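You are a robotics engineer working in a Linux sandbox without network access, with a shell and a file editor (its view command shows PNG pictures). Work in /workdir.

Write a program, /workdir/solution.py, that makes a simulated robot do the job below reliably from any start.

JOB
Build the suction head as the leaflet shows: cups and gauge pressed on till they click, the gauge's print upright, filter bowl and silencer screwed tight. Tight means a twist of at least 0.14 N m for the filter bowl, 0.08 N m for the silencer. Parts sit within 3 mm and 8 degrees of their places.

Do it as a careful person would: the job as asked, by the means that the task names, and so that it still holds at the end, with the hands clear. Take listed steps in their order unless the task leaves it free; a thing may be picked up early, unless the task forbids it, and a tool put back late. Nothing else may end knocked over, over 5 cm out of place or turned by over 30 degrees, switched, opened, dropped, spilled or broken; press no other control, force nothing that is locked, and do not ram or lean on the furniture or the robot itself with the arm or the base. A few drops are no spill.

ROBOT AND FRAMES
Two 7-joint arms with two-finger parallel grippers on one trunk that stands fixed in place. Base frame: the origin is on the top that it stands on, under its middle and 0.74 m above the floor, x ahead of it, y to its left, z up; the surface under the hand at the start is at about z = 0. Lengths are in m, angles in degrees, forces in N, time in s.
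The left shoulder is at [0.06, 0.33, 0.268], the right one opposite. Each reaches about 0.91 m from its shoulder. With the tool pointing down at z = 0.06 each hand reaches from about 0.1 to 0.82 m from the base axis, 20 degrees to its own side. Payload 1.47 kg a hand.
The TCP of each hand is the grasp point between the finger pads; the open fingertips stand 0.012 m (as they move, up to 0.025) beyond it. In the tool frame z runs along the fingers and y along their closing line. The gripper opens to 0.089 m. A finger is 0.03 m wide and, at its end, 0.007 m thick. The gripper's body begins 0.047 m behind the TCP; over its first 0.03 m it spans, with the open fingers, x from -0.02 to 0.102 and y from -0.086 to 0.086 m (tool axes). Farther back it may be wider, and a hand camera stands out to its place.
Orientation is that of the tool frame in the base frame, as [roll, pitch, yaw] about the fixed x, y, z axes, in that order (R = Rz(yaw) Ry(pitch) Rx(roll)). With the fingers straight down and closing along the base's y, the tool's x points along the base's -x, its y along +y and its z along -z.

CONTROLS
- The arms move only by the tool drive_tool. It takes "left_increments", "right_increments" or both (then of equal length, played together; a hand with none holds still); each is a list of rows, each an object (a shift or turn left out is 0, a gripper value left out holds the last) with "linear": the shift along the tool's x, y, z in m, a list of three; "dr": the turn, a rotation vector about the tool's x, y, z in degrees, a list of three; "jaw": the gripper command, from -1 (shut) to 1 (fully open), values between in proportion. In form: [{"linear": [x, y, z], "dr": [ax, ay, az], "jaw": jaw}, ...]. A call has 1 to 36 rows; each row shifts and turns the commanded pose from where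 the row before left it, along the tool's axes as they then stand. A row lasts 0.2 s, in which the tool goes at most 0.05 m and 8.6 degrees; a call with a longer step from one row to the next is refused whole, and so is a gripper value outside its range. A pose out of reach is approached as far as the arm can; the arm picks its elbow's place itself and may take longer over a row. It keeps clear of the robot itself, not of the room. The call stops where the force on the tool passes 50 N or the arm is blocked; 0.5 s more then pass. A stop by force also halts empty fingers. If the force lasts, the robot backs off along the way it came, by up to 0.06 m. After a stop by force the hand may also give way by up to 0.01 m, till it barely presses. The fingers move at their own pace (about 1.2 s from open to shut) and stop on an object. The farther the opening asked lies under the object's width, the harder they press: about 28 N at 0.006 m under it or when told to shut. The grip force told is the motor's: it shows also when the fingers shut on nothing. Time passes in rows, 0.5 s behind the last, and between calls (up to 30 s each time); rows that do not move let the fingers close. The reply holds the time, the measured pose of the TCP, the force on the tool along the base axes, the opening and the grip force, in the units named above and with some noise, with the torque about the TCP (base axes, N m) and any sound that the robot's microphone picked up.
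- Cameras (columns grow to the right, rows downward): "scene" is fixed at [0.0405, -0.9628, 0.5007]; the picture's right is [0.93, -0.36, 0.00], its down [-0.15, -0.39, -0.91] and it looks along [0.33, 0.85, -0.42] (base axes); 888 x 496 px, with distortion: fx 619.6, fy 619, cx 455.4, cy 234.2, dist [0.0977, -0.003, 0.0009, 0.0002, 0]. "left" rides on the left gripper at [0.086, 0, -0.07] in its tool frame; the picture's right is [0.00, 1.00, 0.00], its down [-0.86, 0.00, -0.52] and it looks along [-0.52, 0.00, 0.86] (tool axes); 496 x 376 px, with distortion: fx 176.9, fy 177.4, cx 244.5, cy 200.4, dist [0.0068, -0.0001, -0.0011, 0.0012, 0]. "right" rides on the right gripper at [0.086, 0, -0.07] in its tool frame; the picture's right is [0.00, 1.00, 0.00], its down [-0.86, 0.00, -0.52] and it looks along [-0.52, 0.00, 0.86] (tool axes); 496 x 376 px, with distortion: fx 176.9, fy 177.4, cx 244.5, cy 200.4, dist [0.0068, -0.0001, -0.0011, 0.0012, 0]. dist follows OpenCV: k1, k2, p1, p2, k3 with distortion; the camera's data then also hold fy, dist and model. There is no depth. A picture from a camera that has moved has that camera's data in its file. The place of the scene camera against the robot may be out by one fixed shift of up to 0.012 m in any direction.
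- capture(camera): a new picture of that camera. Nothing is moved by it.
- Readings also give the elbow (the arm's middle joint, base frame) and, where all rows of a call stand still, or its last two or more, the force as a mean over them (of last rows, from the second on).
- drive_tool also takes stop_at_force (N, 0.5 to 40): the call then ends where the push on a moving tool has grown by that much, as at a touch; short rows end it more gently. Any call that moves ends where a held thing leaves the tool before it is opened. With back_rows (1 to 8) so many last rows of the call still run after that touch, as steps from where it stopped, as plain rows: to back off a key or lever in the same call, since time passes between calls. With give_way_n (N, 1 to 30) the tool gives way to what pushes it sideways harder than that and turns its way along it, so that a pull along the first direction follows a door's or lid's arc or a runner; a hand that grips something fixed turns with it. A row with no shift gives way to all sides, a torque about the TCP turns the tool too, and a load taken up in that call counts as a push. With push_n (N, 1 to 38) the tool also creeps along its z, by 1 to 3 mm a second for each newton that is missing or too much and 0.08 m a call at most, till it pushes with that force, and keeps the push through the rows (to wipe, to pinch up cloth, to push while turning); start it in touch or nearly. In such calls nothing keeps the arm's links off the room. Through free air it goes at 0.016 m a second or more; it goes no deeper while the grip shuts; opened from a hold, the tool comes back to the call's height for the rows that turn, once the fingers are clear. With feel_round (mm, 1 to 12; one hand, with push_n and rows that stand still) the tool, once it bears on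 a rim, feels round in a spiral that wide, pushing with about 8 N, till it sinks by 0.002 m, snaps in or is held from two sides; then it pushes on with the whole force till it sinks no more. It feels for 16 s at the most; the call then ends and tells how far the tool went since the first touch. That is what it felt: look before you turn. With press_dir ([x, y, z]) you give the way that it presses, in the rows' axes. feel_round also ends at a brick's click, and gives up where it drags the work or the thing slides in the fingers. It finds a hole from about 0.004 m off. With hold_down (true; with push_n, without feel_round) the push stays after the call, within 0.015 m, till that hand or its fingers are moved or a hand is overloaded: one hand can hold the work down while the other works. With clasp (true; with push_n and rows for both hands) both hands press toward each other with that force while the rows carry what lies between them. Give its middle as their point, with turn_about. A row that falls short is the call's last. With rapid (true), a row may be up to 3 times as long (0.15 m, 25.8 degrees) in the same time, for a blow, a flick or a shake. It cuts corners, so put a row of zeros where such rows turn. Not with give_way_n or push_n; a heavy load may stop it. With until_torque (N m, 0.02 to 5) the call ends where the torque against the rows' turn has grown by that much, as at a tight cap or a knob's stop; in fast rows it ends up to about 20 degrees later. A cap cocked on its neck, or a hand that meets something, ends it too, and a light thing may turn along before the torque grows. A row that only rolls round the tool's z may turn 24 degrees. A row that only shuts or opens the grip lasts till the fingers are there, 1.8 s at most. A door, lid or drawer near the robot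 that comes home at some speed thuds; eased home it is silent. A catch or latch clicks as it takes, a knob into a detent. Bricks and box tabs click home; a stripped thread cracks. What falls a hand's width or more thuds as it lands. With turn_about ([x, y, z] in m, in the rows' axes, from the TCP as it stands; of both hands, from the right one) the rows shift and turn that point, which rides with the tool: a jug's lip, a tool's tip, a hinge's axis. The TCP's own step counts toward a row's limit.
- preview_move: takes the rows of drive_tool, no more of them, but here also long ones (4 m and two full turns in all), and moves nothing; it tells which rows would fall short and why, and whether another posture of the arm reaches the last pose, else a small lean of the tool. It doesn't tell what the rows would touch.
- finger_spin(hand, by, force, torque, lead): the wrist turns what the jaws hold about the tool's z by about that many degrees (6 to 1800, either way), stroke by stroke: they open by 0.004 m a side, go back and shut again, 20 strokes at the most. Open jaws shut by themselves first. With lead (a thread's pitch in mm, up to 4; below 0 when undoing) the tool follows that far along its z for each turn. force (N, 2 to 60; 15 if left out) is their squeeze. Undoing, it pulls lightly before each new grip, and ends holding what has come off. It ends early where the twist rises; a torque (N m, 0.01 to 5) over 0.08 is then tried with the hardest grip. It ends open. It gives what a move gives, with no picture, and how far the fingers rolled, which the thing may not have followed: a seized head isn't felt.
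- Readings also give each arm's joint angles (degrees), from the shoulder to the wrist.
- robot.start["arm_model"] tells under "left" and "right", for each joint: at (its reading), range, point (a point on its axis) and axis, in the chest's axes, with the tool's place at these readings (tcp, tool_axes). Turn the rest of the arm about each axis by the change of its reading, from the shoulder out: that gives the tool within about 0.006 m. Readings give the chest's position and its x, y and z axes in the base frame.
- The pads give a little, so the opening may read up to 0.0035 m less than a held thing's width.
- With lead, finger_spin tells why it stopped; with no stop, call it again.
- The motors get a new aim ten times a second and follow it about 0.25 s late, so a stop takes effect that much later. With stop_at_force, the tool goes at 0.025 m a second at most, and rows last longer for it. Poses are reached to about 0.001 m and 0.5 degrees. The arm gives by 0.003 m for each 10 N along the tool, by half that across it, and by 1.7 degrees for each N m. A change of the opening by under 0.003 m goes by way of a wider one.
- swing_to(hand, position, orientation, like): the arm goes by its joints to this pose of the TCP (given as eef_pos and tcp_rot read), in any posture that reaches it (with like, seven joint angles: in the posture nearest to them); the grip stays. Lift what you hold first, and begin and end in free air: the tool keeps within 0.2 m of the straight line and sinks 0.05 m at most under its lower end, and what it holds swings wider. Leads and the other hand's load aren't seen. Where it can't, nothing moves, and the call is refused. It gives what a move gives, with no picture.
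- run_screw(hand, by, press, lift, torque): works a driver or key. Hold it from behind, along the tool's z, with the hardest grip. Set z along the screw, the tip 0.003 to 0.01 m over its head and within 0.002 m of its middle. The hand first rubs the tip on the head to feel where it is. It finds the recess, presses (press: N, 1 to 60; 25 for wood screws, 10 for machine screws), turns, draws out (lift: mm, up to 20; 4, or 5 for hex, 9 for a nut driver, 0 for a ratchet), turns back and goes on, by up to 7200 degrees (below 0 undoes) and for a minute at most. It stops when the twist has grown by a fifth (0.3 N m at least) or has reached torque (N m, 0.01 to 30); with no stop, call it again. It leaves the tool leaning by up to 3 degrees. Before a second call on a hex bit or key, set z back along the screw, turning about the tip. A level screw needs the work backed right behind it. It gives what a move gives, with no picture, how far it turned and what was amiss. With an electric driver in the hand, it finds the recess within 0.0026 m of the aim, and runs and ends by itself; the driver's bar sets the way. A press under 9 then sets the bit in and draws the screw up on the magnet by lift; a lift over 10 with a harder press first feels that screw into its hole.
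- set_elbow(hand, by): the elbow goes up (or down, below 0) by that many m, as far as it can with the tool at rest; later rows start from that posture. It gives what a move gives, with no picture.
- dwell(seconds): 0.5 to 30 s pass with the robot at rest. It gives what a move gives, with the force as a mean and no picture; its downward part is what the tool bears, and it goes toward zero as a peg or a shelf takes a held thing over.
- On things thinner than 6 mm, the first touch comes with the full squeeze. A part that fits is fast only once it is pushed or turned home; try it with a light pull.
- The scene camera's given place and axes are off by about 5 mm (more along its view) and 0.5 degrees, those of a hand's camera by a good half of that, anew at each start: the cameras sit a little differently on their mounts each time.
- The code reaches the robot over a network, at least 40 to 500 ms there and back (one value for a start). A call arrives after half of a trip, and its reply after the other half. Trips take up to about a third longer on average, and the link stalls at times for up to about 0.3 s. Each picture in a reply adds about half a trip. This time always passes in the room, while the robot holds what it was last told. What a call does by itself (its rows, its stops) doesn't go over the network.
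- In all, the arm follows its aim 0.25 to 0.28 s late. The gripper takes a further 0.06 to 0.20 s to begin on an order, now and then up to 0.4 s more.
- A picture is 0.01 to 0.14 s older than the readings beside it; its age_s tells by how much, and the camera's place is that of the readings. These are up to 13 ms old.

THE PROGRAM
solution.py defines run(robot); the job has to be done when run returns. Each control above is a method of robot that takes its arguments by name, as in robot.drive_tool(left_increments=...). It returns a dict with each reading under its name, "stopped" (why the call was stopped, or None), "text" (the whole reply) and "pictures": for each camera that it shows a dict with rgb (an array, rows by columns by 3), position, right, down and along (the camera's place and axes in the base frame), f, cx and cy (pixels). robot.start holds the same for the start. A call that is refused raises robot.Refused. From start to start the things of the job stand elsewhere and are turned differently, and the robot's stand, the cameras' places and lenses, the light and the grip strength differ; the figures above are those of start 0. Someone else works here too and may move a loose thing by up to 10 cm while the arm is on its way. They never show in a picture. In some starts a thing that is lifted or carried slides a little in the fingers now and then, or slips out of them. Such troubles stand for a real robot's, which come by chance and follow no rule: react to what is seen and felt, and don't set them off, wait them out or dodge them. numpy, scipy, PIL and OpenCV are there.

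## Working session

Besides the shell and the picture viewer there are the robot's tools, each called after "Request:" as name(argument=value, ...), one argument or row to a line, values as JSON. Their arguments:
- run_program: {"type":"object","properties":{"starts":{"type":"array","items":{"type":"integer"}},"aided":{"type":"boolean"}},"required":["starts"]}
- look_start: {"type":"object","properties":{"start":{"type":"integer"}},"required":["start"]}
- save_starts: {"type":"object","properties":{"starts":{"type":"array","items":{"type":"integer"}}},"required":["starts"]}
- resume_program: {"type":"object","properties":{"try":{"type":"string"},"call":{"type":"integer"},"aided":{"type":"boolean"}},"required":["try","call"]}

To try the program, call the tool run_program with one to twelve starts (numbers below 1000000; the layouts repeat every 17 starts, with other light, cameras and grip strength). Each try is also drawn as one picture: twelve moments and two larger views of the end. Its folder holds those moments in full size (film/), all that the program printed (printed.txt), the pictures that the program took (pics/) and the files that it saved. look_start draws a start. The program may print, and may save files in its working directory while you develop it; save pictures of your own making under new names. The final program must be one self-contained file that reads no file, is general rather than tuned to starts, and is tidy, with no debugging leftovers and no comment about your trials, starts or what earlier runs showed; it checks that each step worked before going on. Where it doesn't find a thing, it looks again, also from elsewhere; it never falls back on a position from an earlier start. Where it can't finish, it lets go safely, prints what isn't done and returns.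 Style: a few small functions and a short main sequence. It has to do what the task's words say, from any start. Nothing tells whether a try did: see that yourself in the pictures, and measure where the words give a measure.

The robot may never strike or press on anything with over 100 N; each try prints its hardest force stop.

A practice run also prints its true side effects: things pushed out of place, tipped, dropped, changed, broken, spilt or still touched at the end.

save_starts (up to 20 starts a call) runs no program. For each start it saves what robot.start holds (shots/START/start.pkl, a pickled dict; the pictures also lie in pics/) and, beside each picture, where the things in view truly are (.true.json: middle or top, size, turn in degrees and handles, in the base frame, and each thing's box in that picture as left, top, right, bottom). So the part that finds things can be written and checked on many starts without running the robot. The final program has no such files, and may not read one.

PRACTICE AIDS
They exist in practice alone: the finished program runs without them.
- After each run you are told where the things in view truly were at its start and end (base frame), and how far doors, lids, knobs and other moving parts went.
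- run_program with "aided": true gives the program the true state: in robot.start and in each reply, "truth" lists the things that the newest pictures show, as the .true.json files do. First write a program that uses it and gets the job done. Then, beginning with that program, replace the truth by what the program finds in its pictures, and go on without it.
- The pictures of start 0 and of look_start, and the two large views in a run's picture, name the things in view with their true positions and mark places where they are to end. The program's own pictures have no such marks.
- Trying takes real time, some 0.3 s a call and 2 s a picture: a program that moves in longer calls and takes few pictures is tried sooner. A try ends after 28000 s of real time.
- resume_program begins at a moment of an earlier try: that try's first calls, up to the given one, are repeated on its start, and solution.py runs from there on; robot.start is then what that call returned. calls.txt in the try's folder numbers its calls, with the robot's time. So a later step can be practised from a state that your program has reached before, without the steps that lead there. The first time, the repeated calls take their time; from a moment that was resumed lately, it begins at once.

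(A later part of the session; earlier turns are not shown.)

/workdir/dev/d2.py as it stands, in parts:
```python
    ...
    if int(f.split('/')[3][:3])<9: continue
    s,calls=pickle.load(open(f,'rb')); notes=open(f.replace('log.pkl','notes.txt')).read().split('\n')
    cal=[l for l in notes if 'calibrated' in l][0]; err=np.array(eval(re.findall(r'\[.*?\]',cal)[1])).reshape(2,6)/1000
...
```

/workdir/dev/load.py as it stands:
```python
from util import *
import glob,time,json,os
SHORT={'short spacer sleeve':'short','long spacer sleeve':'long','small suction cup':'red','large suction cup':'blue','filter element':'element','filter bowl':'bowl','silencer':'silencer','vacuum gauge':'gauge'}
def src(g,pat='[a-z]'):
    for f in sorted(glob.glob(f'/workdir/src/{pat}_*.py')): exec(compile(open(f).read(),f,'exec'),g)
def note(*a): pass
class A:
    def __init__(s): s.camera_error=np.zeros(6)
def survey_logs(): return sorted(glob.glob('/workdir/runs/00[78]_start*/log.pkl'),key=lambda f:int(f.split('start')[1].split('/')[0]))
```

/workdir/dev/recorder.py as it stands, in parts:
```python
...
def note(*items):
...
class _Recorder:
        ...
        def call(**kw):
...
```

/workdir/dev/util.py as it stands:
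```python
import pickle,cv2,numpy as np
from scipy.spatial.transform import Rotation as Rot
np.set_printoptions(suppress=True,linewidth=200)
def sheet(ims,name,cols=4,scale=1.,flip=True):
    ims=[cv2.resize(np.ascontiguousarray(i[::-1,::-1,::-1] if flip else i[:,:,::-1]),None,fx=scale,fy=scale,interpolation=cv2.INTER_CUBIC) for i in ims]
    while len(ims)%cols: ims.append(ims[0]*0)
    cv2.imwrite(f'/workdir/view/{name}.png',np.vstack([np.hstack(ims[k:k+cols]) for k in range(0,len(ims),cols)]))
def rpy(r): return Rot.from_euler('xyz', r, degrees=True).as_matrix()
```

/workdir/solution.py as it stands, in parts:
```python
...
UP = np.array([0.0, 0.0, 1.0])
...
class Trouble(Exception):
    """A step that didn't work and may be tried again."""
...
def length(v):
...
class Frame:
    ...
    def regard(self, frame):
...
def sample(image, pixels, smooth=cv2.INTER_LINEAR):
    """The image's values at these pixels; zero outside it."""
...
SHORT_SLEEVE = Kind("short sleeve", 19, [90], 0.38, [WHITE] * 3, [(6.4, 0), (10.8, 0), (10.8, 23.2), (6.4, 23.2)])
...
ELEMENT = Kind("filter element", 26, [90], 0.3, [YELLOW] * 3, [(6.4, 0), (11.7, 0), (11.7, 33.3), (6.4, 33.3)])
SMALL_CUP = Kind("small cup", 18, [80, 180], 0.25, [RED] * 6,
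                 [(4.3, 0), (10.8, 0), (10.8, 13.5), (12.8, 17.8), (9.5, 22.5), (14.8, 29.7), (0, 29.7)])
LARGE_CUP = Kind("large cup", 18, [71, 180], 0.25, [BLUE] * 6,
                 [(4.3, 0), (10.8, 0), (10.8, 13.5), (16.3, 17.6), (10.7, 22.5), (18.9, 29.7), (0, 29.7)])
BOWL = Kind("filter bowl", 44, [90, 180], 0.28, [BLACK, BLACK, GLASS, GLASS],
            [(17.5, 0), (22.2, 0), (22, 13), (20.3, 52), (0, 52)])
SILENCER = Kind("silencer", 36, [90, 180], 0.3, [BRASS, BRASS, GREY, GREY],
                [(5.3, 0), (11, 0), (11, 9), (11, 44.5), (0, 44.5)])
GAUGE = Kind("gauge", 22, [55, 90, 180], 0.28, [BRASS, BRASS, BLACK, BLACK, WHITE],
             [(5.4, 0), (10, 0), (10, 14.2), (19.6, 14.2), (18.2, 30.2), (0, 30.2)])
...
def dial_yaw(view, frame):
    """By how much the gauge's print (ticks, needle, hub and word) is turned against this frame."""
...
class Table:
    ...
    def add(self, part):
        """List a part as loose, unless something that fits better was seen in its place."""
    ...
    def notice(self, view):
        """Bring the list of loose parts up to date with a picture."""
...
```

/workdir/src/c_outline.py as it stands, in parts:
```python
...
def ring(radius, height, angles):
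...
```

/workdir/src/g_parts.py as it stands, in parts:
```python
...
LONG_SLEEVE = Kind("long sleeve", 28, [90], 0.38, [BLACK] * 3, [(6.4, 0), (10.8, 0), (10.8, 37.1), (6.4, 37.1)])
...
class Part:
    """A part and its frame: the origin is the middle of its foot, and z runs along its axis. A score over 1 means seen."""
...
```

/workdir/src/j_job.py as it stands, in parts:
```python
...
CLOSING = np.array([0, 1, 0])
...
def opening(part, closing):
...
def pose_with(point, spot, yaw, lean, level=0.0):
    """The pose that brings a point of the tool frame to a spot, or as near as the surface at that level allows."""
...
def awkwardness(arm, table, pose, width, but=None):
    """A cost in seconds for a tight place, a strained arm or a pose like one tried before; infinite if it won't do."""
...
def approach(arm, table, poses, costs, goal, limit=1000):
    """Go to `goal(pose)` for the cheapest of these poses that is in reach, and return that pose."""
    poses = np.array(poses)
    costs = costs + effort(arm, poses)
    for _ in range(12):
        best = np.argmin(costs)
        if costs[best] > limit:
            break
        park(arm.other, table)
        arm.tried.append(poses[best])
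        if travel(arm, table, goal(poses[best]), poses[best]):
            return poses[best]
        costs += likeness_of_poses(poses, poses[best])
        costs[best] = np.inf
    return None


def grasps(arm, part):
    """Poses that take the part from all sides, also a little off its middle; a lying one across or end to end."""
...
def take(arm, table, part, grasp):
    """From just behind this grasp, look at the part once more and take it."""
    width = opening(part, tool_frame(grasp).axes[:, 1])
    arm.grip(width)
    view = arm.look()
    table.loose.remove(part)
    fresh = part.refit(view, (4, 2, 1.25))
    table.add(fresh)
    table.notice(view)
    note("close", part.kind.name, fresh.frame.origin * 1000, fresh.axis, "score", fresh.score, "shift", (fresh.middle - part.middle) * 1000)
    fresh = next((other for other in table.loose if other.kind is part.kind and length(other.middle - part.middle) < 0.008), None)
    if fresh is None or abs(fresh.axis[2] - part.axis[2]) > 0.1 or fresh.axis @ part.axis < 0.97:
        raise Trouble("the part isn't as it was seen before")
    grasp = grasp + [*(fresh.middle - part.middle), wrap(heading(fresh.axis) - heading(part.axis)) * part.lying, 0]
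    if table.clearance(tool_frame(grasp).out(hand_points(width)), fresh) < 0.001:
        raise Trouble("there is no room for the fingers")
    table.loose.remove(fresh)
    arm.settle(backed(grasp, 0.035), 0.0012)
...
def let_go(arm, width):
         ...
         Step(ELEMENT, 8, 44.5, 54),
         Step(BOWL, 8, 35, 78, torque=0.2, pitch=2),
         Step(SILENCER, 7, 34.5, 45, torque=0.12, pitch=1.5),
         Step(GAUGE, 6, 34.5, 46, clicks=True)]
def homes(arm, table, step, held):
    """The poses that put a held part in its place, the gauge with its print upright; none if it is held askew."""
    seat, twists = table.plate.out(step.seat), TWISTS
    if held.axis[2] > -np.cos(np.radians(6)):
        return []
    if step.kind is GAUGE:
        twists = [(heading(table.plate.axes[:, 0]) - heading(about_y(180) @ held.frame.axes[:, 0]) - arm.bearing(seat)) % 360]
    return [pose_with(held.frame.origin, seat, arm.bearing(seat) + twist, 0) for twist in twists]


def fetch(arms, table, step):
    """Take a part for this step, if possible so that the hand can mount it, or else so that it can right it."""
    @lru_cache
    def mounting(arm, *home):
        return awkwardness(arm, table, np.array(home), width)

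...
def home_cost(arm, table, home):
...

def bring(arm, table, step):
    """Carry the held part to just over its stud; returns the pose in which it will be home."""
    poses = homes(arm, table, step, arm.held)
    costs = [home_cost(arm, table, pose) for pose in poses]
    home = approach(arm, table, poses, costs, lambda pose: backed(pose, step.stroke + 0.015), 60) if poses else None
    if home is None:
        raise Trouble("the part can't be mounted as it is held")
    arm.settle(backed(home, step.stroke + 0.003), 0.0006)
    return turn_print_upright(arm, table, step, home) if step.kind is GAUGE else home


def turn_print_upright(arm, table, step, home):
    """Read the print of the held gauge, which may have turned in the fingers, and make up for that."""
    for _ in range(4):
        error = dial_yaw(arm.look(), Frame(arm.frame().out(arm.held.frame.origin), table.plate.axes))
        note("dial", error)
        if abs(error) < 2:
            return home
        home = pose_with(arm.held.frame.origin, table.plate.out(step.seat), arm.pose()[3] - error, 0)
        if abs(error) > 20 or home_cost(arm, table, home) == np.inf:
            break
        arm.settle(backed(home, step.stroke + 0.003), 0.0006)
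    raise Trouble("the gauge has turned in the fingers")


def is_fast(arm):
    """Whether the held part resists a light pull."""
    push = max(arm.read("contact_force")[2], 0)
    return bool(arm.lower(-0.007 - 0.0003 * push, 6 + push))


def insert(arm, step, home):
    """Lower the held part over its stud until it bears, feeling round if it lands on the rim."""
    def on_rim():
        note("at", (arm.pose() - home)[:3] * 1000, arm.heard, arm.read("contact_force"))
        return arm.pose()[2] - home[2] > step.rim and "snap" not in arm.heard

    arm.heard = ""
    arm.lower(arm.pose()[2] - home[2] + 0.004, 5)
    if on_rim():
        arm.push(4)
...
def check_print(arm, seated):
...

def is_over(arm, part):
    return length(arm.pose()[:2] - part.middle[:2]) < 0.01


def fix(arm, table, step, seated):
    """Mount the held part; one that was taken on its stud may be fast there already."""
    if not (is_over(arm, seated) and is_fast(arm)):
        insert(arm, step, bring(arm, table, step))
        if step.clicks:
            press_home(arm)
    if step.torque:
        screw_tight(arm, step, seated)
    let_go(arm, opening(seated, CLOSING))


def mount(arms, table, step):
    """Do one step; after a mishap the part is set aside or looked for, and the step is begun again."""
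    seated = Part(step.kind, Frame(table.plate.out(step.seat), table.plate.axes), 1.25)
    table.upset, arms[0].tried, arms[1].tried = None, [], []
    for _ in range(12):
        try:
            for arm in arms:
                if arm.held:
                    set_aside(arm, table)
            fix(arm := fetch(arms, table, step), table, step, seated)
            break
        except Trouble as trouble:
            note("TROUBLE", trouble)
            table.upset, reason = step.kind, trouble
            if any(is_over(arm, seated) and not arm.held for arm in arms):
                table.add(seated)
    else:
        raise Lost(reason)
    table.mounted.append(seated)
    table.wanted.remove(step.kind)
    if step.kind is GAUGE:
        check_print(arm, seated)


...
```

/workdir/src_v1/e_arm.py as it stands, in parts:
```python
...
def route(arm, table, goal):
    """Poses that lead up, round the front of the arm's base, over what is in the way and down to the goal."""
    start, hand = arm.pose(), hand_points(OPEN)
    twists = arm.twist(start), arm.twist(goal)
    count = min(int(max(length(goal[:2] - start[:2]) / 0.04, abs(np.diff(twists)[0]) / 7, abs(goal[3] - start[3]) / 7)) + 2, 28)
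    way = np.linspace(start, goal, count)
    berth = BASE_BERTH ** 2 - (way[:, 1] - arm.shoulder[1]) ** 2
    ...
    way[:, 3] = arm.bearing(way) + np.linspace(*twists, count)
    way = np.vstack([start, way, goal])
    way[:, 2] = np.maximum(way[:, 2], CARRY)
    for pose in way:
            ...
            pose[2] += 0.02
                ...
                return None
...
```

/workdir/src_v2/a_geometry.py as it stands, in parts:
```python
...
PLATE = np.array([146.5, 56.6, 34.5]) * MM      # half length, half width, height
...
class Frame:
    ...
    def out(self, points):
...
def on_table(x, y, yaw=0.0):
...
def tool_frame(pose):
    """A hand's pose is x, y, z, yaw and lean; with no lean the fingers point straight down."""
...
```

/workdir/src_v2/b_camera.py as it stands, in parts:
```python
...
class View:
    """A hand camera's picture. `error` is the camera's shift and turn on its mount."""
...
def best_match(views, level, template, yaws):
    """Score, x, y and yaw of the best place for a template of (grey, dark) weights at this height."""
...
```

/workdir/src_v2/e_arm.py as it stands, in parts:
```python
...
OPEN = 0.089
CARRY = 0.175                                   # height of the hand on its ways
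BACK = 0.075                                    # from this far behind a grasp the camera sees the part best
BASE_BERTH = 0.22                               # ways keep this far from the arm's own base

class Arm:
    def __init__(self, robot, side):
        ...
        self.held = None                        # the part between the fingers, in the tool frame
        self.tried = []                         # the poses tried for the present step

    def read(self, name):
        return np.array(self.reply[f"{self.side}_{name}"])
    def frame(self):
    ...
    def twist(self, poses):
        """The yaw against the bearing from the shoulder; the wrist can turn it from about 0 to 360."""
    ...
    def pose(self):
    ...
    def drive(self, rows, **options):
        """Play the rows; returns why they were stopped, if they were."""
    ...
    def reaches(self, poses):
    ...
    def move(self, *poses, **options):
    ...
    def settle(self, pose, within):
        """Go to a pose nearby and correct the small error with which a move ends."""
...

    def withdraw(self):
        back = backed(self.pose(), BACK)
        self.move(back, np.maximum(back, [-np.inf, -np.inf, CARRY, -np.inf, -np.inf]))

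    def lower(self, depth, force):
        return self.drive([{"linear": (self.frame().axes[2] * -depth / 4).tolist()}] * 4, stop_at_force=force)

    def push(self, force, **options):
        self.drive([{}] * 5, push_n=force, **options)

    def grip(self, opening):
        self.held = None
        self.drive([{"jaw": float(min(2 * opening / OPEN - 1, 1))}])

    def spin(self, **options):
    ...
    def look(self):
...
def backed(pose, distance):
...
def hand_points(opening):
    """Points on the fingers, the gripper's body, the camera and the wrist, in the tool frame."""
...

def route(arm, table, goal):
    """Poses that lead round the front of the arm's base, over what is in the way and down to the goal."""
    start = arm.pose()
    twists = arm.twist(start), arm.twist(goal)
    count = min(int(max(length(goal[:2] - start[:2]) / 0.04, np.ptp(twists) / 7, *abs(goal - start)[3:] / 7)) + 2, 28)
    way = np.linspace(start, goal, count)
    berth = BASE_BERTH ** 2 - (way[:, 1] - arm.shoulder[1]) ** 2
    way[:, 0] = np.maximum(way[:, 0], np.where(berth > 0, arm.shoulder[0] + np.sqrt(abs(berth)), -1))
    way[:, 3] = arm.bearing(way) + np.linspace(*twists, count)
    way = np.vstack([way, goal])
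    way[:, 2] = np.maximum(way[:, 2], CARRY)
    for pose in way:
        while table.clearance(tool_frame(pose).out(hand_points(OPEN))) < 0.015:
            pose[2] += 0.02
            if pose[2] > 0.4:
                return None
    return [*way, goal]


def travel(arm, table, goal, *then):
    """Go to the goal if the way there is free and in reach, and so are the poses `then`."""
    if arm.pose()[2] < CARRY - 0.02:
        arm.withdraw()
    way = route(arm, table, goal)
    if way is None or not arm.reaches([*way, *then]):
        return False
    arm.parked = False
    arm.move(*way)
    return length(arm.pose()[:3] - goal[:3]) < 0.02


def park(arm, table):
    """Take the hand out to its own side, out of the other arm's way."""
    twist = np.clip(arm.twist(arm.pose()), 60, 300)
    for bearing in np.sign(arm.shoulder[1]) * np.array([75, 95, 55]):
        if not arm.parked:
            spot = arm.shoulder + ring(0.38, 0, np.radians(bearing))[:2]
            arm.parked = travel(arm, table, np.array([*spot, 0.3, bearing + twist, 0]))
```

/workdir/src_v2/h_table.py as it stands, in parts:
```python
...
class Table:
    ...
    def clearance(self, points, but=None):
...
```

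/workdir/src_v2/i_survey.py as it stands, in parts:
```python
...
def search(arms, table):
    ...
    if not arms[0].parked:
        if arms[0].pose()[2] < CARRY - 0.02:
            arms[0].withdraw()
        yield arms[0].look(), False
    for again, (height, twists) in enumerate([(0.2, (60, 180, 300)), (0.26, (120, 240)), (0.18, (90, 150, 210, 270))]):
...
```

```bash
cd /workdir; grep -h -E "calibrated" runs/012_start*/notes.txt | sed 's/.*\]//' | tr '\n' ' '; echo; grep -E "PULL|TWIST|dial|print|spun|TROUB|STOPP" runs/012_start12/notes.txt | cut -c1-150;  grep -E "dial|print|spun|TROUB|STOPP" runs/012_start{0,4,10,1}/notes.txt | cut -c10-150 | sed 's/notes.txt//; s/the twist at the wrist//'; grep -h "PULL" runs/012_start*/notes.txt | awk '{k=$4" "($4=="before"?$5:""); t=($0 ~ /True/); n[k" "t]++} END{for(i in n)print i,n[i]}'
```

```text
 0.831  0.84  0.803  0.827  0.851 
76 121s PULL before short sleeve [-0.2, 0.7, -0.2] False [-0.27, 0.13, 5.6] [1.1, 2.9, -0.6]
95 148s PULL before short sleeve [0.0, 0.1, 0.2] False [-0.7, -0.3, 7.3] [-0.2, 0.2, -1.2]
171 254s TROUBLE the part can't be mounted as it is held
194 283s PULL before small cup [-1.1, 0.8, 0.7] False [-0.49, -0.74, 8.3] [0.7, -0.3, 0.6]
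197 288s PULL after [-1.8, -1.1, 3.8] True 0.0 [2.4, -2.0, -1.2] snap
214 311s PULL before small cup [1.1, 0.4, -0.1] False [-0.41, 0.35, 9.6] [-0.1, -0.5, 0.1]
217 316s PULL after [-2.4, 2.1, 4.6] False 6.9 [0.4, -0.5, -1.1] snappop
235 339s PULL after [-1.7, 1.6, 3.8] True 0.0 [0.2, -1.8, -1.1] snap
254 368s PULL after [2.8, 1.9, -0.3] True 0.0 [0.0, 0.3, 0.9] snap
263 381s TROUBLE the part can't be mounted as it is held
285 413s PULL before large cup [-0.1, 0.8, 0.9] False [1.02, 1.0, 7.9] [0.9, 0.9, 0.3]
288 417s PULL after [-2.0, -4.7, 4.1] False 7.9 [0.1, 0.2, 0.2] snappop
305 441s PULL after [3.3, -0.8, -1.7] True 0.1 [2.0, 0.1, -1.1] snap
320 461s PULL before filter element [-0.1, -0.8, 0.4] False [0.33, -0.42, 6.0] [-0.3, 1.1, 0.1]
338 493s PULL before filter bowl [2.8, -1.0, 0.0] True [-0.16, -0.54, 4.6] [2.5, -1.0, -0.2]
343 570s spun 873.0 the twist at the wrist rose to the torque asked for None [7.7, 4.1, -5.5]
344 572s TWIST from [0.01, 0.02, 0.03] 207.1
345 573s TWIST [-0.03, -0.01, 0.22] 206.8
346 575s TWIST [0.02, -0.03, 0.19] 205.7
347 577s TWIST [-0.02, -0.01, 0.22] 204.8
348 578s TWIST [0.01, -0.02, 0.26] 203.8
349 580s TWIST [-0.07, 0.01, 0.2] 202.8
350 582s TWIST [-0.01, 0.02, 0.17] 201.8
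351 583s TWIST [-0.01, 0.01, 0.18] 200.7
352 585s TWIST [-0.07, 0.0, 0.21] 199.7
367 607s PULL before silencer [0.3, 3.0, -0.6] False [-0.17, -0.45, 11.51] [0.0, 0.4, -0.6]
374 676s spun 950.0 None None [-0.7, -0.9, -4.5]
375 700s spun 1069.0 the twist at the wrist rose to the torque asked for None [0.1, 0.0, -5.1]
376 701s TWIST from [-0.01, 0.0, 0.0] 146.5
377 703s TWIST [0.0, 0.0, 0.01] 145.6
378 704s TWIST [0.01, 0.03, 0.11] 144.7
379 706s TWIST [0.01, -0.01, 0.14] 143.8
380 708s TWIST [0.0, 0.0, 0.12] 142.9
381 709s TWIST [0.0, -0.01, 0.17] 141.9
382 711s TWIST [0.02, -0.02, 0.16] 140.7
383 713s TWIST [-0.01, 0.02, 0.22] 140.2
384 714s TWIST [-0.02, 0.01, 0.25] 139.2
401 736s dial 0.0
403 739s PULL after [0.0, 0.6, -1.6] True 0.0 [0.3, 0.4, 0.7] snap
403 739s TWIST from [0.03, 0.01, -0.02] 135.4
404 740s TWIST [0.0, 0.02, 0.07] 134.7
405 742s TWIST [0.0, 0.0, 0.04] 133.7
406 744s TWIST [0.0, 0.0, 0.07] 132.7
407 745s TWIST [0.02, 0.06, 0.06] 131.8
408 747s TWIST [0.0, 0.05, 0.04] 130.8
409 748s TWIST [-0.01, 0.03, 0.07] 129.7
410 750s TWIST [-0.04, 0.03, 0.06] 128.6
411 752s TWIST [0.0, 0.03, 0.04] 127.6
414 754s print -7.0
start0/:85 148s TROUBLE the fingers didn't get the part
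start0/:94 160s TROUBLE the part can't be mounted as it is held
start0/:123 200s TROUBLE the part isn't as it was seen before
start0/:185 299s TROUBLE the part isn't as it was seen before
start0/:358 653s spun 890.0  rose to the torque asked for None [-0.4, -0.2, -4.4]
start0/:392 776s spun 1051.0  rose to the torque asked for None [0.7, 1.0, -5.0]
start0/:419 817s dial 1.0
start0/:432 837s print -6.0
start4/:90 116s TROUBLE the part can't be mounted as it is held
start4/:153 209s TROUBLE the fingers didn't get the part
start4/:167 210s TROUBLE no hand can get at the part
start4/:180 210s TROUBLE no hand can get at the part
start4/:193 210s TROUBLE no hand can get at the part
start4/:206 210s TROUBLE no hand can get at the part
start4/:219 210s TROUBLE no hand can get at the part
start4/:230 228s STOPPED None True
start4/:235 236s TROUBLE no hand can get at the part
start4/:251 252s TROUBLE no hand can get at the part
start4/:267 268s TROUBLE no hand can get at the part
start4/:287 299s TROUBLE the part can't be mounted as it is held
start4/:466 607s spun 870.0  rose to the torque asked for None [0.8, -0.3, -4.1]
start4/:496 709s spun 1070.0 None None [-5.8, -4.0, -2.6]
start4/:497 729s spun 1081.0  rose to the torque asked for None [-6.1, -4.1, -2.6]
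start4/:521 760s dial 0.0
start4/:534 778s print -9.0
start10/:84 137s STOPPED None True
start10/:93 149s TROUBLE the fingers didn't get the part
start10/:242 371s TROUBLE the part can't be mounted as it is held
start10/:356 607s spun 953.0  rose to the torque asked for None [-0.1, -0.2, -7.7]
start10/:384 713s spun 1010.0 None None [-0.1, 1.0, -5.3]
start10/:385 736s spun 1073.0  rose to the torque asked for None [-0.4, 1.1, -5.4]
start10/:412 783s dial 1.0
start10/:427 807s print -7.0
start1/:92 146s TROUBLE the part can't be mounted as it is held
start1/:225 336s STOPPED None True
start1/:225 336s TROUBLE the fingers met something
start1/:334 563s spun 908.0  rose to the torque asked for None [-0.1, 0.5, -7.3]
start1/:362 666s spun 1000.0 None None [-0.2, 0.2, -7.0]
start1/:363 688s spun 1064.0  rose to the torque asked for None [0.1, 0.3, -7.5]
start1/:386 722s dial 0.0
start1/:399 741s print -9.0
after  0 3
after  1 32
before filter 0 5
before filter 1 5
before short 0 10
before silencer 0 1
before silencer 1 4
before small 0 3
before large 0 1
```

```bash
cd /workdir; for s in 0 4 10 1; do grep TWIST runs/012_start$s/notes.txt | sed -E 's/.*TWIST (from )?\[[^,]*, [^,]*, ([^]]*)\].*/\1\2/' | tr '\n' ' '; echo; done; awk '$1>=143 && $1<=292' runs/012_start4/notes.txt | sed -E 's/np.float64//g; s/array//g; s/([0-9]\.[0-9]{2})[0-9]+/\1/g; s/ +/ /g' | cut -c1-220; python dev/show.py 012_start4 152 168 200 | cut -c1-330
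```

```text
from -0.03 0.21 0.21 0.27 0.24 0.24 0.23 0.26 0.24 from 0.0 0.13 0.13 0.11 0.19 0.08 0.12 0.11 0.17 from -0.03 0.04 0.05 0.03 0.08 0.09 0.09 0.06 0.08 
from -0.02 0.21 0.26 0.21 0.2 0.24 0.19 0.17 0.19 from 0.01 0.15 0.14 0.11 0.13 0.13 0.24 0.25 0.27 from -0.04 0.06 0.07 0.03 0.06 0.06 0.05 0.06 0.05 
from 0.02 0.22 0.17 0.27 0.21 0.23 0.19 0.22 0.19 from 0.04 0.08 0.06 0.13 0.08 0.08 0.07 0.08 0.11 from 0.01 0.08 0.09 0.06 0.05 0.08 0.08 0.05 0.05 
from -0.01 0.19 0.22 0.19 0.21 0.23 0.2 0.22 0.2 from 0.01 0.12 0.09 0.04 0.13 0.07 0.09 0.32 from 0.04 0.05 0.09 0.03 0.07 0.05 0.04 0.05 0.08 
143 196s at [0.05, -0.22, -0.69] [-0.7, -0.4, 0.5]
143 196s at [0.05, -0.22, -0.69] [-0.7, -0.4, 0.5]
143 196s at [0.05, -0.22, -0.69] [-0.7, -0.4, 0.5]
145 198s STEP long sleeve [12.0, 35.0, 34.5]
145 198s plan right [69.32, 207.75, 18.55] [0.0, 0.0, 1.0] 34.1 of [(33.7), (34.1)]
149 202s close long sleeve [69.97, 207.31, 0.0] [0.0, 0.0, 1.0] score 2.05 shift [0.64, -0.44, 0.0]
152 207s grasp right [0.07, 0.19, 0.03, 134.00, 27.0] off [1.48, -0.15, -0.79] width 0.0 22.0
153 209s TROUBLE the fingers didn't get the part
155 210s search [(([287.57, 269.20, 18.55 ]), (1.0), (2.11)), (([133.53, 255.20, 18.55 ]), (1.0), (2.02))]
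155 210s plan right [133.54, 255.2, 18.55] [0.0, 0.0, 1.0] 33.7 of [(33.7), (33.7)]
167 210s plan left [133.54, 255.2, 18.55] [0.0, 0.0, 1.0] 33.7 of [(33.7), (33.7)]
167 210s TROUBLE no hand can get at the part
168 210s search [(([287.57, 269.20, 18.55 ]), (1.0), (2.11)), (([133.04, 254.55, 18.55 ]), (1.0), (1.96))]
168 210s plan right [133.04, 254.55, 18.55] [0.0, 0.0, 1.0] 77.7 of [(76.2), (77.7)]
180 210s plan left [133.04, 254.55, 18.55] [0.0, 0.0, 1.0] 76.2 of [(76.2), (77.7)]
180 210s TROUBLE no hand can get at the part
181 210s search [(([287.57, 269.20, 18.55 ]), (1.0), (2.11)), (([133.04, 254.54, 18.55 ]), (1.0), (1.92))]
181 210s plan right [133.04, 254.55, 18.55] [0.0, 0.0, 1.0] 92.7 of [(118.1), (92.7)]
193 210s plan left [133.04, 254.55, 18.55] [0.0, 0.0, 1.0] 118.1 of [(118.1), (92.7)]
193 210s TROUBLE no hand can get at the part
194 210s search [(([287.57, 269.20, 18.55 ]), (1.0), (2.11)), (([133.02, 254.46, 18.55 ]), (1.0), (1.94))]
194 210s plan right [133.02, 254.46, 18.55] [0.0, 0.0, 1.0] 107.3 of [(156.5), (107.3)]
206 210s plan left [133.02, 254.46, 18.55] [0.0, 0.0, 1.0] 156.5 of [(156.5), (107.3)]
206 210s TROUBLE no hand can get at the part
207 210s search [(([287.57, 269.20, 18.55 ]), (1.0), (2.11)), (([133.04, 254.52, 18.55 ]), (1.0), (1.94))]
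207 210s plan right [133.05, 254.52, 18.55] [0.0, 0.0, 1.0] 122.6 of [(201.8), (122.6)]
219 210s plan left [133.05, 254.52, 18.55] [0.0, 0.0, 1.0] 201.8 of [(201.8), (122.6)]
219 210s TROUBLE no hand can get at the part
220 210s search [(([287.57, 269.20, 18.55 ]), (1.0), (2.11)), (([133.03, 254.46, 18.55 ]), (1.0), (1.95))]
220 210s plan right [133.04, 254.46, 18.55] [0.0, 0.0, 1.0] 137.3 of [(242.1), (137.3)]
230 228s STOPPED None True
233 228s plan left [133.04, 254.46, 18.55] [0.0, 0.0, 1.0] 242.1 of [(242.1), (137.3)]
235 236s TROUBLE no hand can get at the part
238 243s search [(([287.57, 269.20, 18.55 ]), (1.0), (2.11)), (([132.10, 254.84, 18.55 ]), (1.0), (2.13))]
238 243s plan right [132.1, 254.84, 18.55] [0.0, 0.0, 1.0] 154.5 of [(281.5), (154.5)]
251 252s plan left [132.1, 254.84, 18.55] [0.0, 0.0, 1.0] 281.5 of [(281.5), (154.5)]
251 252s TROUBLE no hand can get at the part
254 259s search [(([287.57, 269.20, 18.55 ]), (1.0), (2.11)), (([132.29, 254.95, 18.55 ]), (1.0), (2.13))]
254 259s plan right [132.29, 254.96, 18.55] [0.0, 0.0, 1.0] 169.9 of [(324.6), (169.9)]
267 268s plan left [132.29, 254.96, 18.55] [0.0, 0.0, 1.0] 324.6 of [(324.6), (169.9)]
267 268s TROUBLE no hand can get at the part
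270 276s search [(([287.57, 269.20, 18.55 ]), (1.0), (2.11)), (([132.14, 255.02, 18.55 ]), (1.0), (2.14))]
270 276s plan right [132.15, 255.02, 18.55] [0.0, 0.0, 1.0] 185.3 of [(362.4), (185.3)]
284 294s close long sleeve [132.4, 254.56, 0.0] [0.0, 0.0, 1.0] score 2.01 shift [0.25, -0.46, 0.0]
287 299s grasp right [0.14, 0.25, 0.03, 157.97, 27.0] off [-0.86, -0.89, -1.09] width 21.7 22.0
287 299s TROUBLE the part can't be mounted as it is held
291 305s aside [0.14, -0.00, 0.03, 137.29, 27.0] tilt 0 bottom 0.10
153 drive r 1  [0.08  0.198 0.038] [-180.   27.  -46.] q [-47 -36 126 123  83  47  68] w 0.0337 right joints allow a turn about the tool's z of: [90.0, -240.0]
154 drive r 4  [0.102 0.173 0.175] [-180.   27.  -46.] q [-23 -13  99 128  52  47  88] w 0.0337 right joints allow a turn about the tool's z of: [90.0, -30.0]
155 capture r
156 preview r 9 right hand would fall short: row 2, 3, 4, 5, 6, 7, 8, 9 (row 2: the arm would meet the other arm; short by 0.01 m and 2.0 degrees; another posture of the arm reaches the last pose)
157 preview r 8 right hand would fall short: row 2, 3, 4, 5, 6, 7, 8 (row 2: the arm would meet the other arm; short by 0.005 m and 2.0 degrees; another posture of the arm reaches the last pose)
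158 preview r 13 right hand would fall short: row 2, 3, 4, 5, 6, 7, 8, 9, 10, 11, 12, 13 (row 2: the arm would meet the other arm; short by 0.007 m and 3.0 degrees; another posture of the arm reaches the last pose)
159 preview r 10 right hand would fall short: row 3, 4, 5, 6, 7, 8, 9, 10 (row 3: the arm would meet the other arm; short by 0.007 m and 5.0 degrees; another posture of the arm reaches the last pose)
160 preview r 7 right hand would fall short: row 2, 3, 4, 5, 6, 7 (row 2: the arm would meet the other arm; short by 0.024 m and 4.0 degrees; another posture of the arm reaches the last pose)
161 preview r 11 right hand would fall short: row 2, 3, 4, 5, 6, 7, 8, 9, 10, 11 (row 2: the arm would meet the other arm; short by 0.008 m and 3.0 degrees; another posture of the arm reaches the last pose)
162 preview r 6 right hand would fall short: row 2, 3, 4, 5, 6 (row 2: the arm would meet the other arm; short by 0.027 m and 2.0 degrees; another posture of the arm reaches the last pose)
163 preview r 10 right hand would fall short: row 2, 3, 4, 5, 6, 7, 8, 9, 10 (row 2: the arm would meet the other arm; short by 0.006 m and 4.0 degrees; no clear posture reaches the last pose from here; it does with t
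164 preview r 31 right hand would fall short: row 4, 5, 6, 7, 8, 9, 10, 11, 12, 13, 14, 15, 16, 17, 18, 19, 20, 21, 22, 23, 24, 25, 26, 27, 28, 29, 30, 31 (row 4: the arm would meet the other arm; short by 0.002 m and
165 preview r 13 right hand would fall short: row 2, 3, 4, 5, 6, 7, 8, 9, 10, 11, 12, 13 (row 2: the arm would meet the other arm; short by 0.007 m and 3.0 degrees; no clear posture reaches the last pose from here)
166 preview r 11 right hand would fall short: row 2, 3, 4, 5, 6, 7, 8, 9, 10, 11 (row 2: the arm would meet the other arm; short by 0.01 m and 4.0 degrees; another posture of the arm reaches the last pose)
167 preview r 6 right hand would fall short: row 2, 3, 4, 5, 6 (row 2: the arm would meet the other arm; short by 0.034 m and 6.0 degrees; another posture of the arm reaches the last pose)
168 capture r
```

```bash
cd /workdir; cat > dev/notes.sh <<'E'
# notes.sh RUN A B
awk -v a=$2 -v b=$3 '$1>=a && $1<=b' /workdir/runs/$1/notes.txt | grep -v " at \[" | sed -E 's/np.float64//g; s/array//g; s/([0-9]\.[0-9]{2})[0-9]+/\1/g; s/ +/ /g' | cut -c1-${4:-200}
E
sh dev/notes.sh 012_start0 76 94; echo; sh dev/notes.sh 012_start0 117 132; echo;  sh dev/notes.sh 012_start0 178 192; python - <<'E'
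import pickle,glob
for f in sorted(glob.glob('/workdir/runs/01[12]_start*/log.pkl')):
    s,c=pickle.load(open(f,'rb'))
    g=[r[k+'_grip_force'] for n,kw,r in c if n=='drive_tool' for k in('left','right') if kw.get(k+'_increments',[{}])[0].get('jaw')==-1]
    if g: print(f[14:-8],min(g),max(g))
E
cat dev/jumps.py
```

```text
77 136s STEP short sleeve [-55.0, -35.0, 34.5]
77 136s plan right [184.23, 296.75, 11.6] [0.0, 0.0, 1.0] 33.5 of [(33.6), (33.5)]
81 141s close short sleeve [182.87, 297.58, 0.0] [0.0, 0.0, 1.0] score 1.89 shift [-1.35, 0.83, 0.0]
84 146s grasp right [0.19, 0.28, 0.03, 123.78, 27.0] off [-1.0, -0.24, 0.62] width 0.1 22.0
85 148s TROUBLE the fingers didn't get the part
87 149s search [(([108.16, 241.99, 11.6 ]), (1.0), (1.94))]
87 149s plan right [108.16, 242.0, 11.6] [0.0, 0.0, 1.0] 33.6 of [(33.6), (33.6)]
91 154s close short sleeve [107.86, 242.15, 0.0] [0.0, 0.0, 1.0] score 1.74 shift [-0.30, 0.15, 0.0]
94 160s grasp right [0.11, 0.23, 0.03, 145.18, 27.0] off [-1.09, -0.51, -0.98] width 20.3 22.0
94 160s TROUBLE the part can't be mounted as it is held

119 196s STEP long sleeve [-122.0, 35.0, 34.5]
119 196s plan right [299.16, -2.56, 18.55] [0.0, 0.0, 1.0] 23.1 of [(23.1), (23.1)]
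123 200s close long sleeve [298.79, -2.74, 0.0] [0.0, 0.0, 1.0] score 0.50 shift [-0.36, -0.18, 0.0]
123 200s TROUBLE the part isn't as it was seen before
125 202s search [(([466.32, 214.54, 18.55 ]), (1.0), (2.16)), (([357.94, 280.96, 18.55 ]), (1.0), (2.14)), (([234.26, 383.51, 18.55 ]), (1.0), (2.15)), (([298.65, -2.57, 18.55 ]), (1.0), (1.23))]
125 202s plan right [466.32, 214.54, 18.55] [0.0, 0.0, 1.0] 6.6 of [(0.2), (6.6)]
129 208s close long sleeve [465.18, 214.67, 0.0] [0.0, 0.0, 1.0] score 2.17 shift [-1.14, 0.12, 0.0]

181 294s STEP long sleeve [12.0, -35.0, 34.5]
181 294s plan left [298.65, -2.57, 18.55] [0.0, 0.0, 1.0] 23.1 of [(23.1), (23.1)]
185 299s close long sleeve [299.61, -2.74, 0.0] [0.0, 0.0, 1.0] score 0.61 shift [0.96, -0.16, 0.0]
185 299s TROUBLE the part isn't as it was seen before
187 301s search [(([299.54, -2.31, 18.55 ]), (1.0), (1.15))]
190 306s search [(([299.54, -2.31, 18.55 ]), (1.0), (1.15))]
011_start13 19.4 20.6
011_start5 22.5 28.5
012_start0 22.6 28.4
012_start1 27.5 28.6
012_start10 22.4 28.6
012_start12 27.0 28.5
012_start4 18.5 23.8
import sys,pickle,glob,numpy as np
np.set_printoptions(suppress=True,linewidth=220,precision=3)
for f in sorted(glob.glob(f'/workdir/runs/{sys.argv[1]}_start*/log.pkl')):
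    s,calls=pickle.load(open(f,'rb'))
    print(f)
    seen={}
    for i,(n,kw,r) in enumerate([(0,0,s)]+calls):
        for t in r.get('truth') or []:
            p=np.array(t['centre'])
            if p[2]>0.04 and 'plate' not in t['name']: continue
            L=seen.setdefault(t['name'],[])
            d=[np.linalg.norm(p-q) for q in L]
            if not d or min(d)>0.003:
                if i>62 and d: print('   ',i,t['name'],p,t['yaw'],t['tilt'],'nearest before',L[np.argmin(d)])
                L.append(p)
```

```bash
cd /workdir/dev; cat > pics.py <<'E'
# pics.py RUN scale call[:r0:r1:c0:c1] ...
from util import *
import sys
s,calls=pickle.load(open(f'/workdir/runs/{sys.argv[1]}/log.pkl','rb'))
ims=[]
for a in sys.argv[3:]:
    a=list(map(int,a.split(':'))); n,kw,r=calls[a[0]-1]
    im=r['pictures'][kw['camera']]['rgb']
    ims.append(im[a[1]:a[2],a[3]:a[4]] if len(a)>1 else im)
sheet(ims,'p',min(len(ims),3),float(sys.argv[2]))
E
python pics.py 012_start0 2.5 123:110:290:160:340 185:110:290:160:340; sh notes.sh 012_start0 190 206
```

```text
190 306s search [(([299.54, -2.31, 18.55 ]), (1.0), (1.15))]
193 310s search [(([299.69, -2.35, 18.55 ]), (1.0), (1.58))]
193 310s plan left [299.7, -2.36, 18.55] [0.0, 0.0, 1.0] 23.8 of [(23.8), (24.5)]
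198 326s close long sleeve [299.29, -1.87, 0.0] [0.0, 0.0, 1.0] score 1.83 shift [-0.40, 0.48, 0.0]
202 333s grasp left [0.29, -0.00, 0.04, 5.79, 0.0] off [-1.03, -0.41, -0.4] width 21.6 22.0
```

View /workdir/view/p.png

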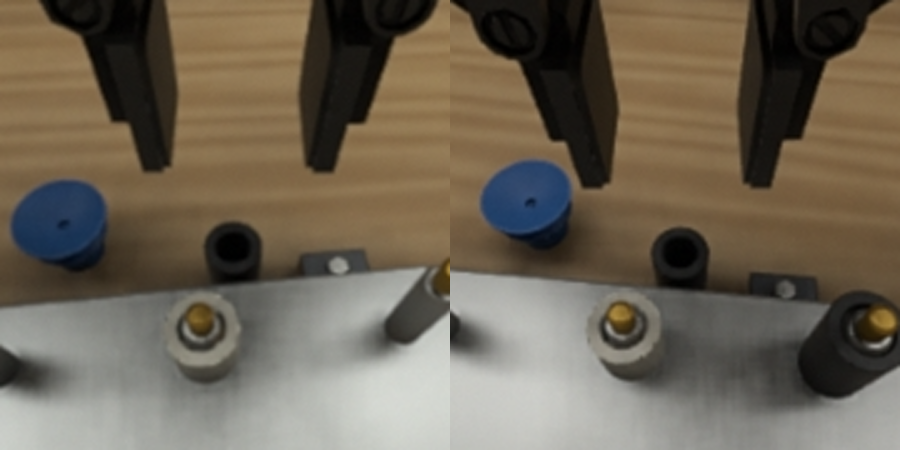

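```bash
cd /workdir/dev; cat > r1.py <<'E'
from load import *
import re,sys
src(globals(),'[a-j]')
run,k=sys.argv[1],int(sys.argv[2])
s,calls=pickle.load(open(f'/workdir/runs/{run}/log.pkl','rb'))
class R: start=s
arms=left,right=Arm(R,'left'),Arm(R,'right'); left.other,right.other=right,left
for a in arms:
    a.reply=[r for n,kw,r in calls[:k] if n=='drive_tool' and a.side+'_increments' in kw][-1]
    a.camera_error=np.zeros(6)
    print(a.side,a.pose(),a.read('joint angles'),a.read('elbow'))
views=[View(calls[i][2]['pictures'][calls[i][1]['camera']],np.zeros(6)) for i in (0,1)]
_,*plate=best_match(views,PLATE[2],plate_template,range(0,360,3)); _,*leaf=best_match(views,0,leaflet_template,range(plate[2]-12,plate[2]+13,2))
T=Table(on_table(*plate),on_table(*leaf),arms)
print('clear at start',[T.clearance(a.frame().out(hand_points(OPEN))) for a in arms])
part=Part(LONG_SLEEVE,on_table(.1335,.255))
P=np.array(list(grasps(left,part))); C=np.array([awkwardness(left,T,p,.034) for p in P])
for i in np.argsort(C)[:10]:
    g=backed(P[i],BACK); w=route(left,T,g); print(P[i].round(3),C[i].round(1),None if w is None else len(w),T.clearance(tool_frame(g).out(hand_points(OPEN))).round(3))
for b in (75,95,55):
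    spot=right.shoulder+ring(.38,0,np.radians(-b))[:2]; w=route(right,T,np.array([*spot,.3,-b+np.clip(right.twist(right.pose()),60,300),0])); print(None if w is None else len(w))
E
python r1.py 012_start4 167
```

```text
left [  0.0279   0.7093   0.303  395.      -0.    ] [-26.4 -36.7 -52.1 122.3 -28.4  83.2 146.4] [-0.0918  0.3007  0.5209]
right [  0.1018       0.1735       0.1751     133.90951277  26.90014084] [-23.1 -13.1  98.9 127.7  52.   46.6  87.8] [ 0.0119 -0.2517  0.5532]
clear at start [np.float64(0.03664521184160063), np.float64(0.06002427080679938)]
[  0.145   0.252   0.039 164.421  27.   ] 2.7 None 0.055
[  0.139   0.254   0.039 164.421  27.   ] 2.7 None 0.048
[  0.146   0.255   0.039 179.421  27.   ] 2.7 None 0.04
[  0.138   0.252   0.039 149.421  27.   ] 2.7 None 0.059
[  0.144   0.249   0.039 149.421  27.   ] 2.7 None 0.066
[  0.132   0.256   0.039 134.421  27.   ] 2.7 None 0.063
[  0.142   0.246   0.039 134.421  27.   ] 2.7 None 0.076
[  0.137   0.251   0.039 134.421  27.   ] 2.7 None 0.069
[  0.14    0.244   0.039 119.421  27.   ] 2.7 None 0.066
[  0.136   0.25    0.039 119.421  27.   ] 2.7 None 0.059
None
None
None
```

```bash
cd /workdir; cat > dev/ed.py <<'E'
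def sub(p,a,b):
    p='/workdir/src/'+p; s=open(p).read(); assert s.count(a)==1,(p,a,s.count(a)); open(p,'w').write(s.replace(a,b))
def between(p,a,b,new):
    p='/workdir/src/'+p; s=open(p).read(); i=s.index(a); j=s.index(b,i) if b else len(s); open(p,'w').write(s[:i]+new+s[j:])
E
cd dev; python - <<'E'
from ed import *
p='e_arm.py'
sub(p,"BASE_BERTH = 0.22                               # ways keep this far from the arm's own base","BERTH = 0.22                                    # ways keep this far from the trunk and the arms' bases")
sub(p,"""        self.tried = []                         # the poses tried for the present step
""","""        self.tried = []                         # the poses tried for the present step
        self.trail = []                         # the free poses that the hand has come through
""")
between(p,"    def withdraw(self):","    def lower(",'''    def withdraw(self):
        """If the hand is low, draw it back along its fingers and up."""
        if self.pose()[2] < CARRY - 0.02:
            back = backed(self.pose(), BACK)
            self.move(back, np.maximum(back, [-np.inf, -np.inf, CARRY, -np.inf, -np.inf]))

    def back_out(self):
        """Go back a stretch of the way that the hand came."""
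        self.withdraw()
        self.move(*self.trail[:-13:-1])
        self.trail, self.parked = self.trail[:-12], False

''')
between(p,"def route(",None,'''def route(arm, table, goal):
    """Poses that lead from here to over the goal, round the front of the robot and over what is in the way."""
    start, hand = arm.pose(), hand_points(round(float(arm.read("width")), 2))
    twists = arm.twist(start), arm.twist(goal)
    count = min(int(max(length(goal[:2] - start[:2]) / 0.04, np.ptp(twists) / 7, *abs(goal - start)[3:] / 7)) + 2, 28)
    way = np.linspace(start, goal, count)
    for x, y, *_ in table.robot_posts:
        berth = BERTH ** 2 - (way[:, 1] - y) ** 2
        way[:, 0] = np.maximum(way[:, 0], np.where(berth > 0, x + np.sqrt(abs(berth)), -1))
    way[:, 3] = arm.bearing(way) + np.linspace(*twists, count)
    way = np.vstack([start, way, goal])
    way[:, 2] = np.maximum(way[:, 2], CARRY)
    for pose in way[1:]:
        while table.clearance(tool_frame(pose).out(hand)) < 0.015:
            pose[2] += 0.02
            if pose[2] > 0.4:
                return None
    return list(way[1:])


def travel(arm, table, goal, *then):
    """Go to the goal if the way there is free and in reach, and so are the poses `then`."""
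    arm.withdraw()
    way = route(arm, table, goal)
    if way is None or not arm.reaches([*way, goal, *then]):
        return False
    arm.trail, arm.parked = arm.trail + way, False
    arm.move(*way, goal)
    return length(arm.pose()[:3] - goal[:3]) < 0.02


def park(arm, table):
    """Take the hand out to its own side, out of the other arm's way."""
    for attempt, bearing in enumerate(np.sign(arm.shoulder[1]) * np.array([75, 95, 55] * 3)):
        if arm.parked:
            break
        if attempt in (3, 6):
            arm.back_out()
        spot = arm.shoulder + ring(0.38, 0, np.radians(bearing))[:2]
        arm.parked = travel(arm, table, np.array([*spot, 0.3, bearing + np.clip(arm.twist(arm.pose()), 60, 300), 0]))


''')
sub(p,"    way = np.vstack([start, way, goal])","    way = np.vstack([way, goal])")
sub(p,"    for pose in way[1:]:","    for pose in way:")
sub(p,"    return list(way[1:])","    return list(way)")
p='i_survey.py'
sub(p,"""        if arms[0].pose()[2] < CARRY - 0.02:
            arms[0].withdraw()
""","""        arms[0].withdraw()
""")
p='j_job.py'
sub(p,"""    for _ in range(12):
        best = np.argmin(costs)
        if costs[best] > limit:
            break
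        park(arm.other, table)
        arm.tried.append(poses[best])
        if travel(arm, table, goal(poses[best]), poses[best]):
            return poses[best]
""","""    for attempt in range(14):
        best = np.argmin(costs)
        if costs[best] > limit:
            break
        park(arm.other, table)
        if attempt in (4, 9):
            arm.back_out()
        if travel(arm, table, goal(poses[best]), poses[best]):
            arm.tried.append(poses[best])
            return poses[best]
""")
sub(p,"""    table.add(fresh)
    table.notice(view)
""","""    fresh.score += 0.6                          # it was expected here, and its foot may be hidden
    table.add(fresh)
    table.notice(view)
""")
between(p,"def bring(","def is_over",'''def bring(arm, table, step):
    """Carry the held part to just over its stud."""
    poses = homes(arm, table, step, arm.held)
    costs = [home_cost(arm, table, pose) for pose in poses]
    home = approach(arm, table, poses, costs, lambda pose: backed(pose, step.stroke + 0.015), 60) if poses else None
    if home is None:
        raise Trouble("the part can't be mounted as it is held")
    arm.settle(backed(home, step.stroke + 0.003), 0.0006)


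def turn_print_upright(arm, table, seat, height):
    """Read the print of the gauge that is held this high over its seat, and turn the hand until it is upright."""
    for _ in range(4):
        error = dial_yaw(arm.look(), Frame(seat + UP * height, table.plate.axes))
        note("dial", error)
        if abs(error) < 2:
            return
        yaw, lean = arm.pose()[3:]
        home = pose_with(arm.held.frame.origin, seat, yaw - error, lean)
        if abs(error) > 20 or home_cost(arm, table, home) == np.inf:
            break
        arm.settle(np.array([*home[:2], arm.pose()[2], *home[3:]]), 0.0008)
    raise Trouble("the gauge has turned in the fingers")


def is_fast(arm):
    """Whether the held part resists a light pull."""
    push = max(arm.read("contact_force")[2], 0)
    return bool(arm.lower(-0.005 - 0.0003 * push, 4 + push))


def insert(arm, step):
    """Lower the held part over its stud until it bears, feeling round if it lands on the rim."""
    def height():
        return arm.frame().out(arm.held.frame.origin)[2] - step.seat[2]

    def on_rim():
        note("at", height() * 1000, arm.heard, arm.read("contact_force"))
        return height() > step.rim and "snap" not in arm.heard

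    arm.heard = ""
    arm.lower(height() + 0.004, 5)
    if on_rim():
        arm.push(4)
    if on_rim():
        arm.push(8, feel_round=3)
    if on_rim() and not is_fast(arm):
        raise Trouble("the part doesn't go over its stud")


def press_home(arm):
    """Press until the part clicks; if no click is heard, try it with a light pull."""
    if "snap" not in arm.heard:
        arm.push(13)
    if not arm.heard.endswith("snap") and not is_fast(arm):
        raise Trouble("the part doesn't click home")


def screw_tight(arm, step, seated):
    """Turn the part about its own axis until it is well over tight; if it is so too soon or never, undo it."""
    arm.push(6)
    arm.grip(opening(seated, CLOSING))
    here, rolled = arm.pose(), 0
    arm.settle(np.array([*seated.middle[:2], *here[2:4], 0]), 0.0008)
    for by, margin in (1080, 2), (360, 2), (360, 1.5):
        reply = arm.spin(by=by, torque=margin * step.torque, lead=step.pitch)
        rolled += reply["fingers rolled"]
        note("spun", rolled, reply["stopped"], reply.get("heard"), (arm.pose() - here)[:3] * 1000)
        if "rose to the torque" in reply["text"]:
            if rolled / 360 * step.pitch > 3:
                return
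            break
    arm.spin(by=-1440, lead=-step.pitch)
    arm.held = Part(step.kind, tool_frame(here).regard(seated.frame))
    raise Trouble("the thread doesn't take")


''')
between(p,"def fix(","def mount",'''def fix(arm, table, step, seated):
    """Mount the held part; one that was taken on its stud may be fast there already."""
    if not (is_over(arm, seated) and is_fast(arm)):
        bring(arm, table, step)
        if step.kind is GAUGE:
            turn_print_upright(arm, table, seated.frame.origin, step.stroke + 0.003)
        insert(arm, step)
        if step.clicks:
            press_home(arm)
    if step.kind is GAUGE:
        turn_print_upright(arm, table, seated.frame.origin, 0)
    if step.torque:
        screw_tight(arm, step, seated)
    let_go(arm, opening(seated, CLOSING))


''')
sub(p,"""    for _ in range(12):
        try:""","""    for _ in range(16):
        try:""")
sub(p,"fix(arm := fetch(arms, table, step), table, step, seated)","fix(fetch(arms, table, step), table, step, seated)")
sub(p,"""    if step.kind is GAUGE:
        check_print(arm, seated)
""","")
sub(p,"torque=0.2, pitch=2","torque=0.14, pitch=2")
sub(p,"torque=0.12, pitch=1.5","torque=0.08, pitch=1.5")
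E
cat > probe.py <<'E'


# dev only: a twist test of the screwed parts, and mishaps on purpose
import random
_screw, _bring = screw_tight, bring
_rng = random.Random()
_dropped = {}


def screw_tight(arm, step, seated):
    _screw(arm, step, seated)
    arm.grip(0)
    out = []
    for _ in range(5):
        arm.drive([{"dr": [0, 0, 0.5]}] * 2 + [{}] * 3)
        out.append(float(arm.read("ft_torque")[2]))
    note("TWIST", step.kind.name, out, arm.read("grip_force"))


def bring(arm, table, step):
    if not _dropped:
        _rng.seed(int(abs(arm.robot.start["left_eef_pos"][0]) * 1e4))
        _dropped.update({kind: 1 for kind in _rng.sample([SHORT_SLEEVE, LONG_SLEEVE, SMALL_CUP, LARGE_CUP, ELEMENT, BOWL, SILENCER, GAUGE], 4)})
    if _dropped.get(step.kind) and homes(arm, table, step, arm.held):
        _dropped[step.kind] = 0
        arm.withdraw()
        here = arm.pose()
        goal = np.array([*(here[:2] + _rng.uniform(0, 0.8) * (table.plate.out(step.seat)[:2] - here[:2])), CARRY, here[3], 0])
        travel(arm, table, goal)
        width = float(arm.read("width"))
        held, arm.held = arm.held, None
        rows = [{"linear": [_rng.uniform(-0.01, 0.01), _rng.uniform(-0.01, 0.01), 0], "dr": [0, _rng.uniform(-3, 3), 0], "jaw": 2 * (width + 0.006) / OPEN - 1}] * 4
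        arm.drive(rows)
        arm.grip(0)
        note("DROPPED", step.kind.name)
        raise Trouble("the part slipped out of the fingers")
    _bring(arm, table, step)
E
python r1.py 012_start4 167 | tail -13; cd ..; cat src/[a-z]_*.py dev/probe.py dev/recorder.py > solution.py; python -c "import solution"
```

```text
[  0.145   0.252   0.039 164.421  27.   ] 2.7 None 0.055
[  0.139   0.254   0.039 164.421  27.   ] 2.7 None 0.048
[  0.146   0.255   0.039 179.421  27.   ] 2.7 None 0.04
[  0.138   0.252   0.039 149.421  27.   ] 2.7 None 0.059
[  0.144   0.249   0.039 149.421  27.   ] 2.7 None 0.066
[  0.132   0.256   0.039 134.421  27.   ] 2.7 None 0.063
[  0.142   0.246   0.039 134.421  27.   ] 2.7 None 0.076
[  0.137   0.251   0.039 134.421  27.   ] 2.7 None 0.069
[  0.14    0.244   0.039 119.421  27.   ] 2.7 None 0.066
[  0.136   0.25    0.039 119.421  27.   ] 2.7 None 0.059
24
27
23
```

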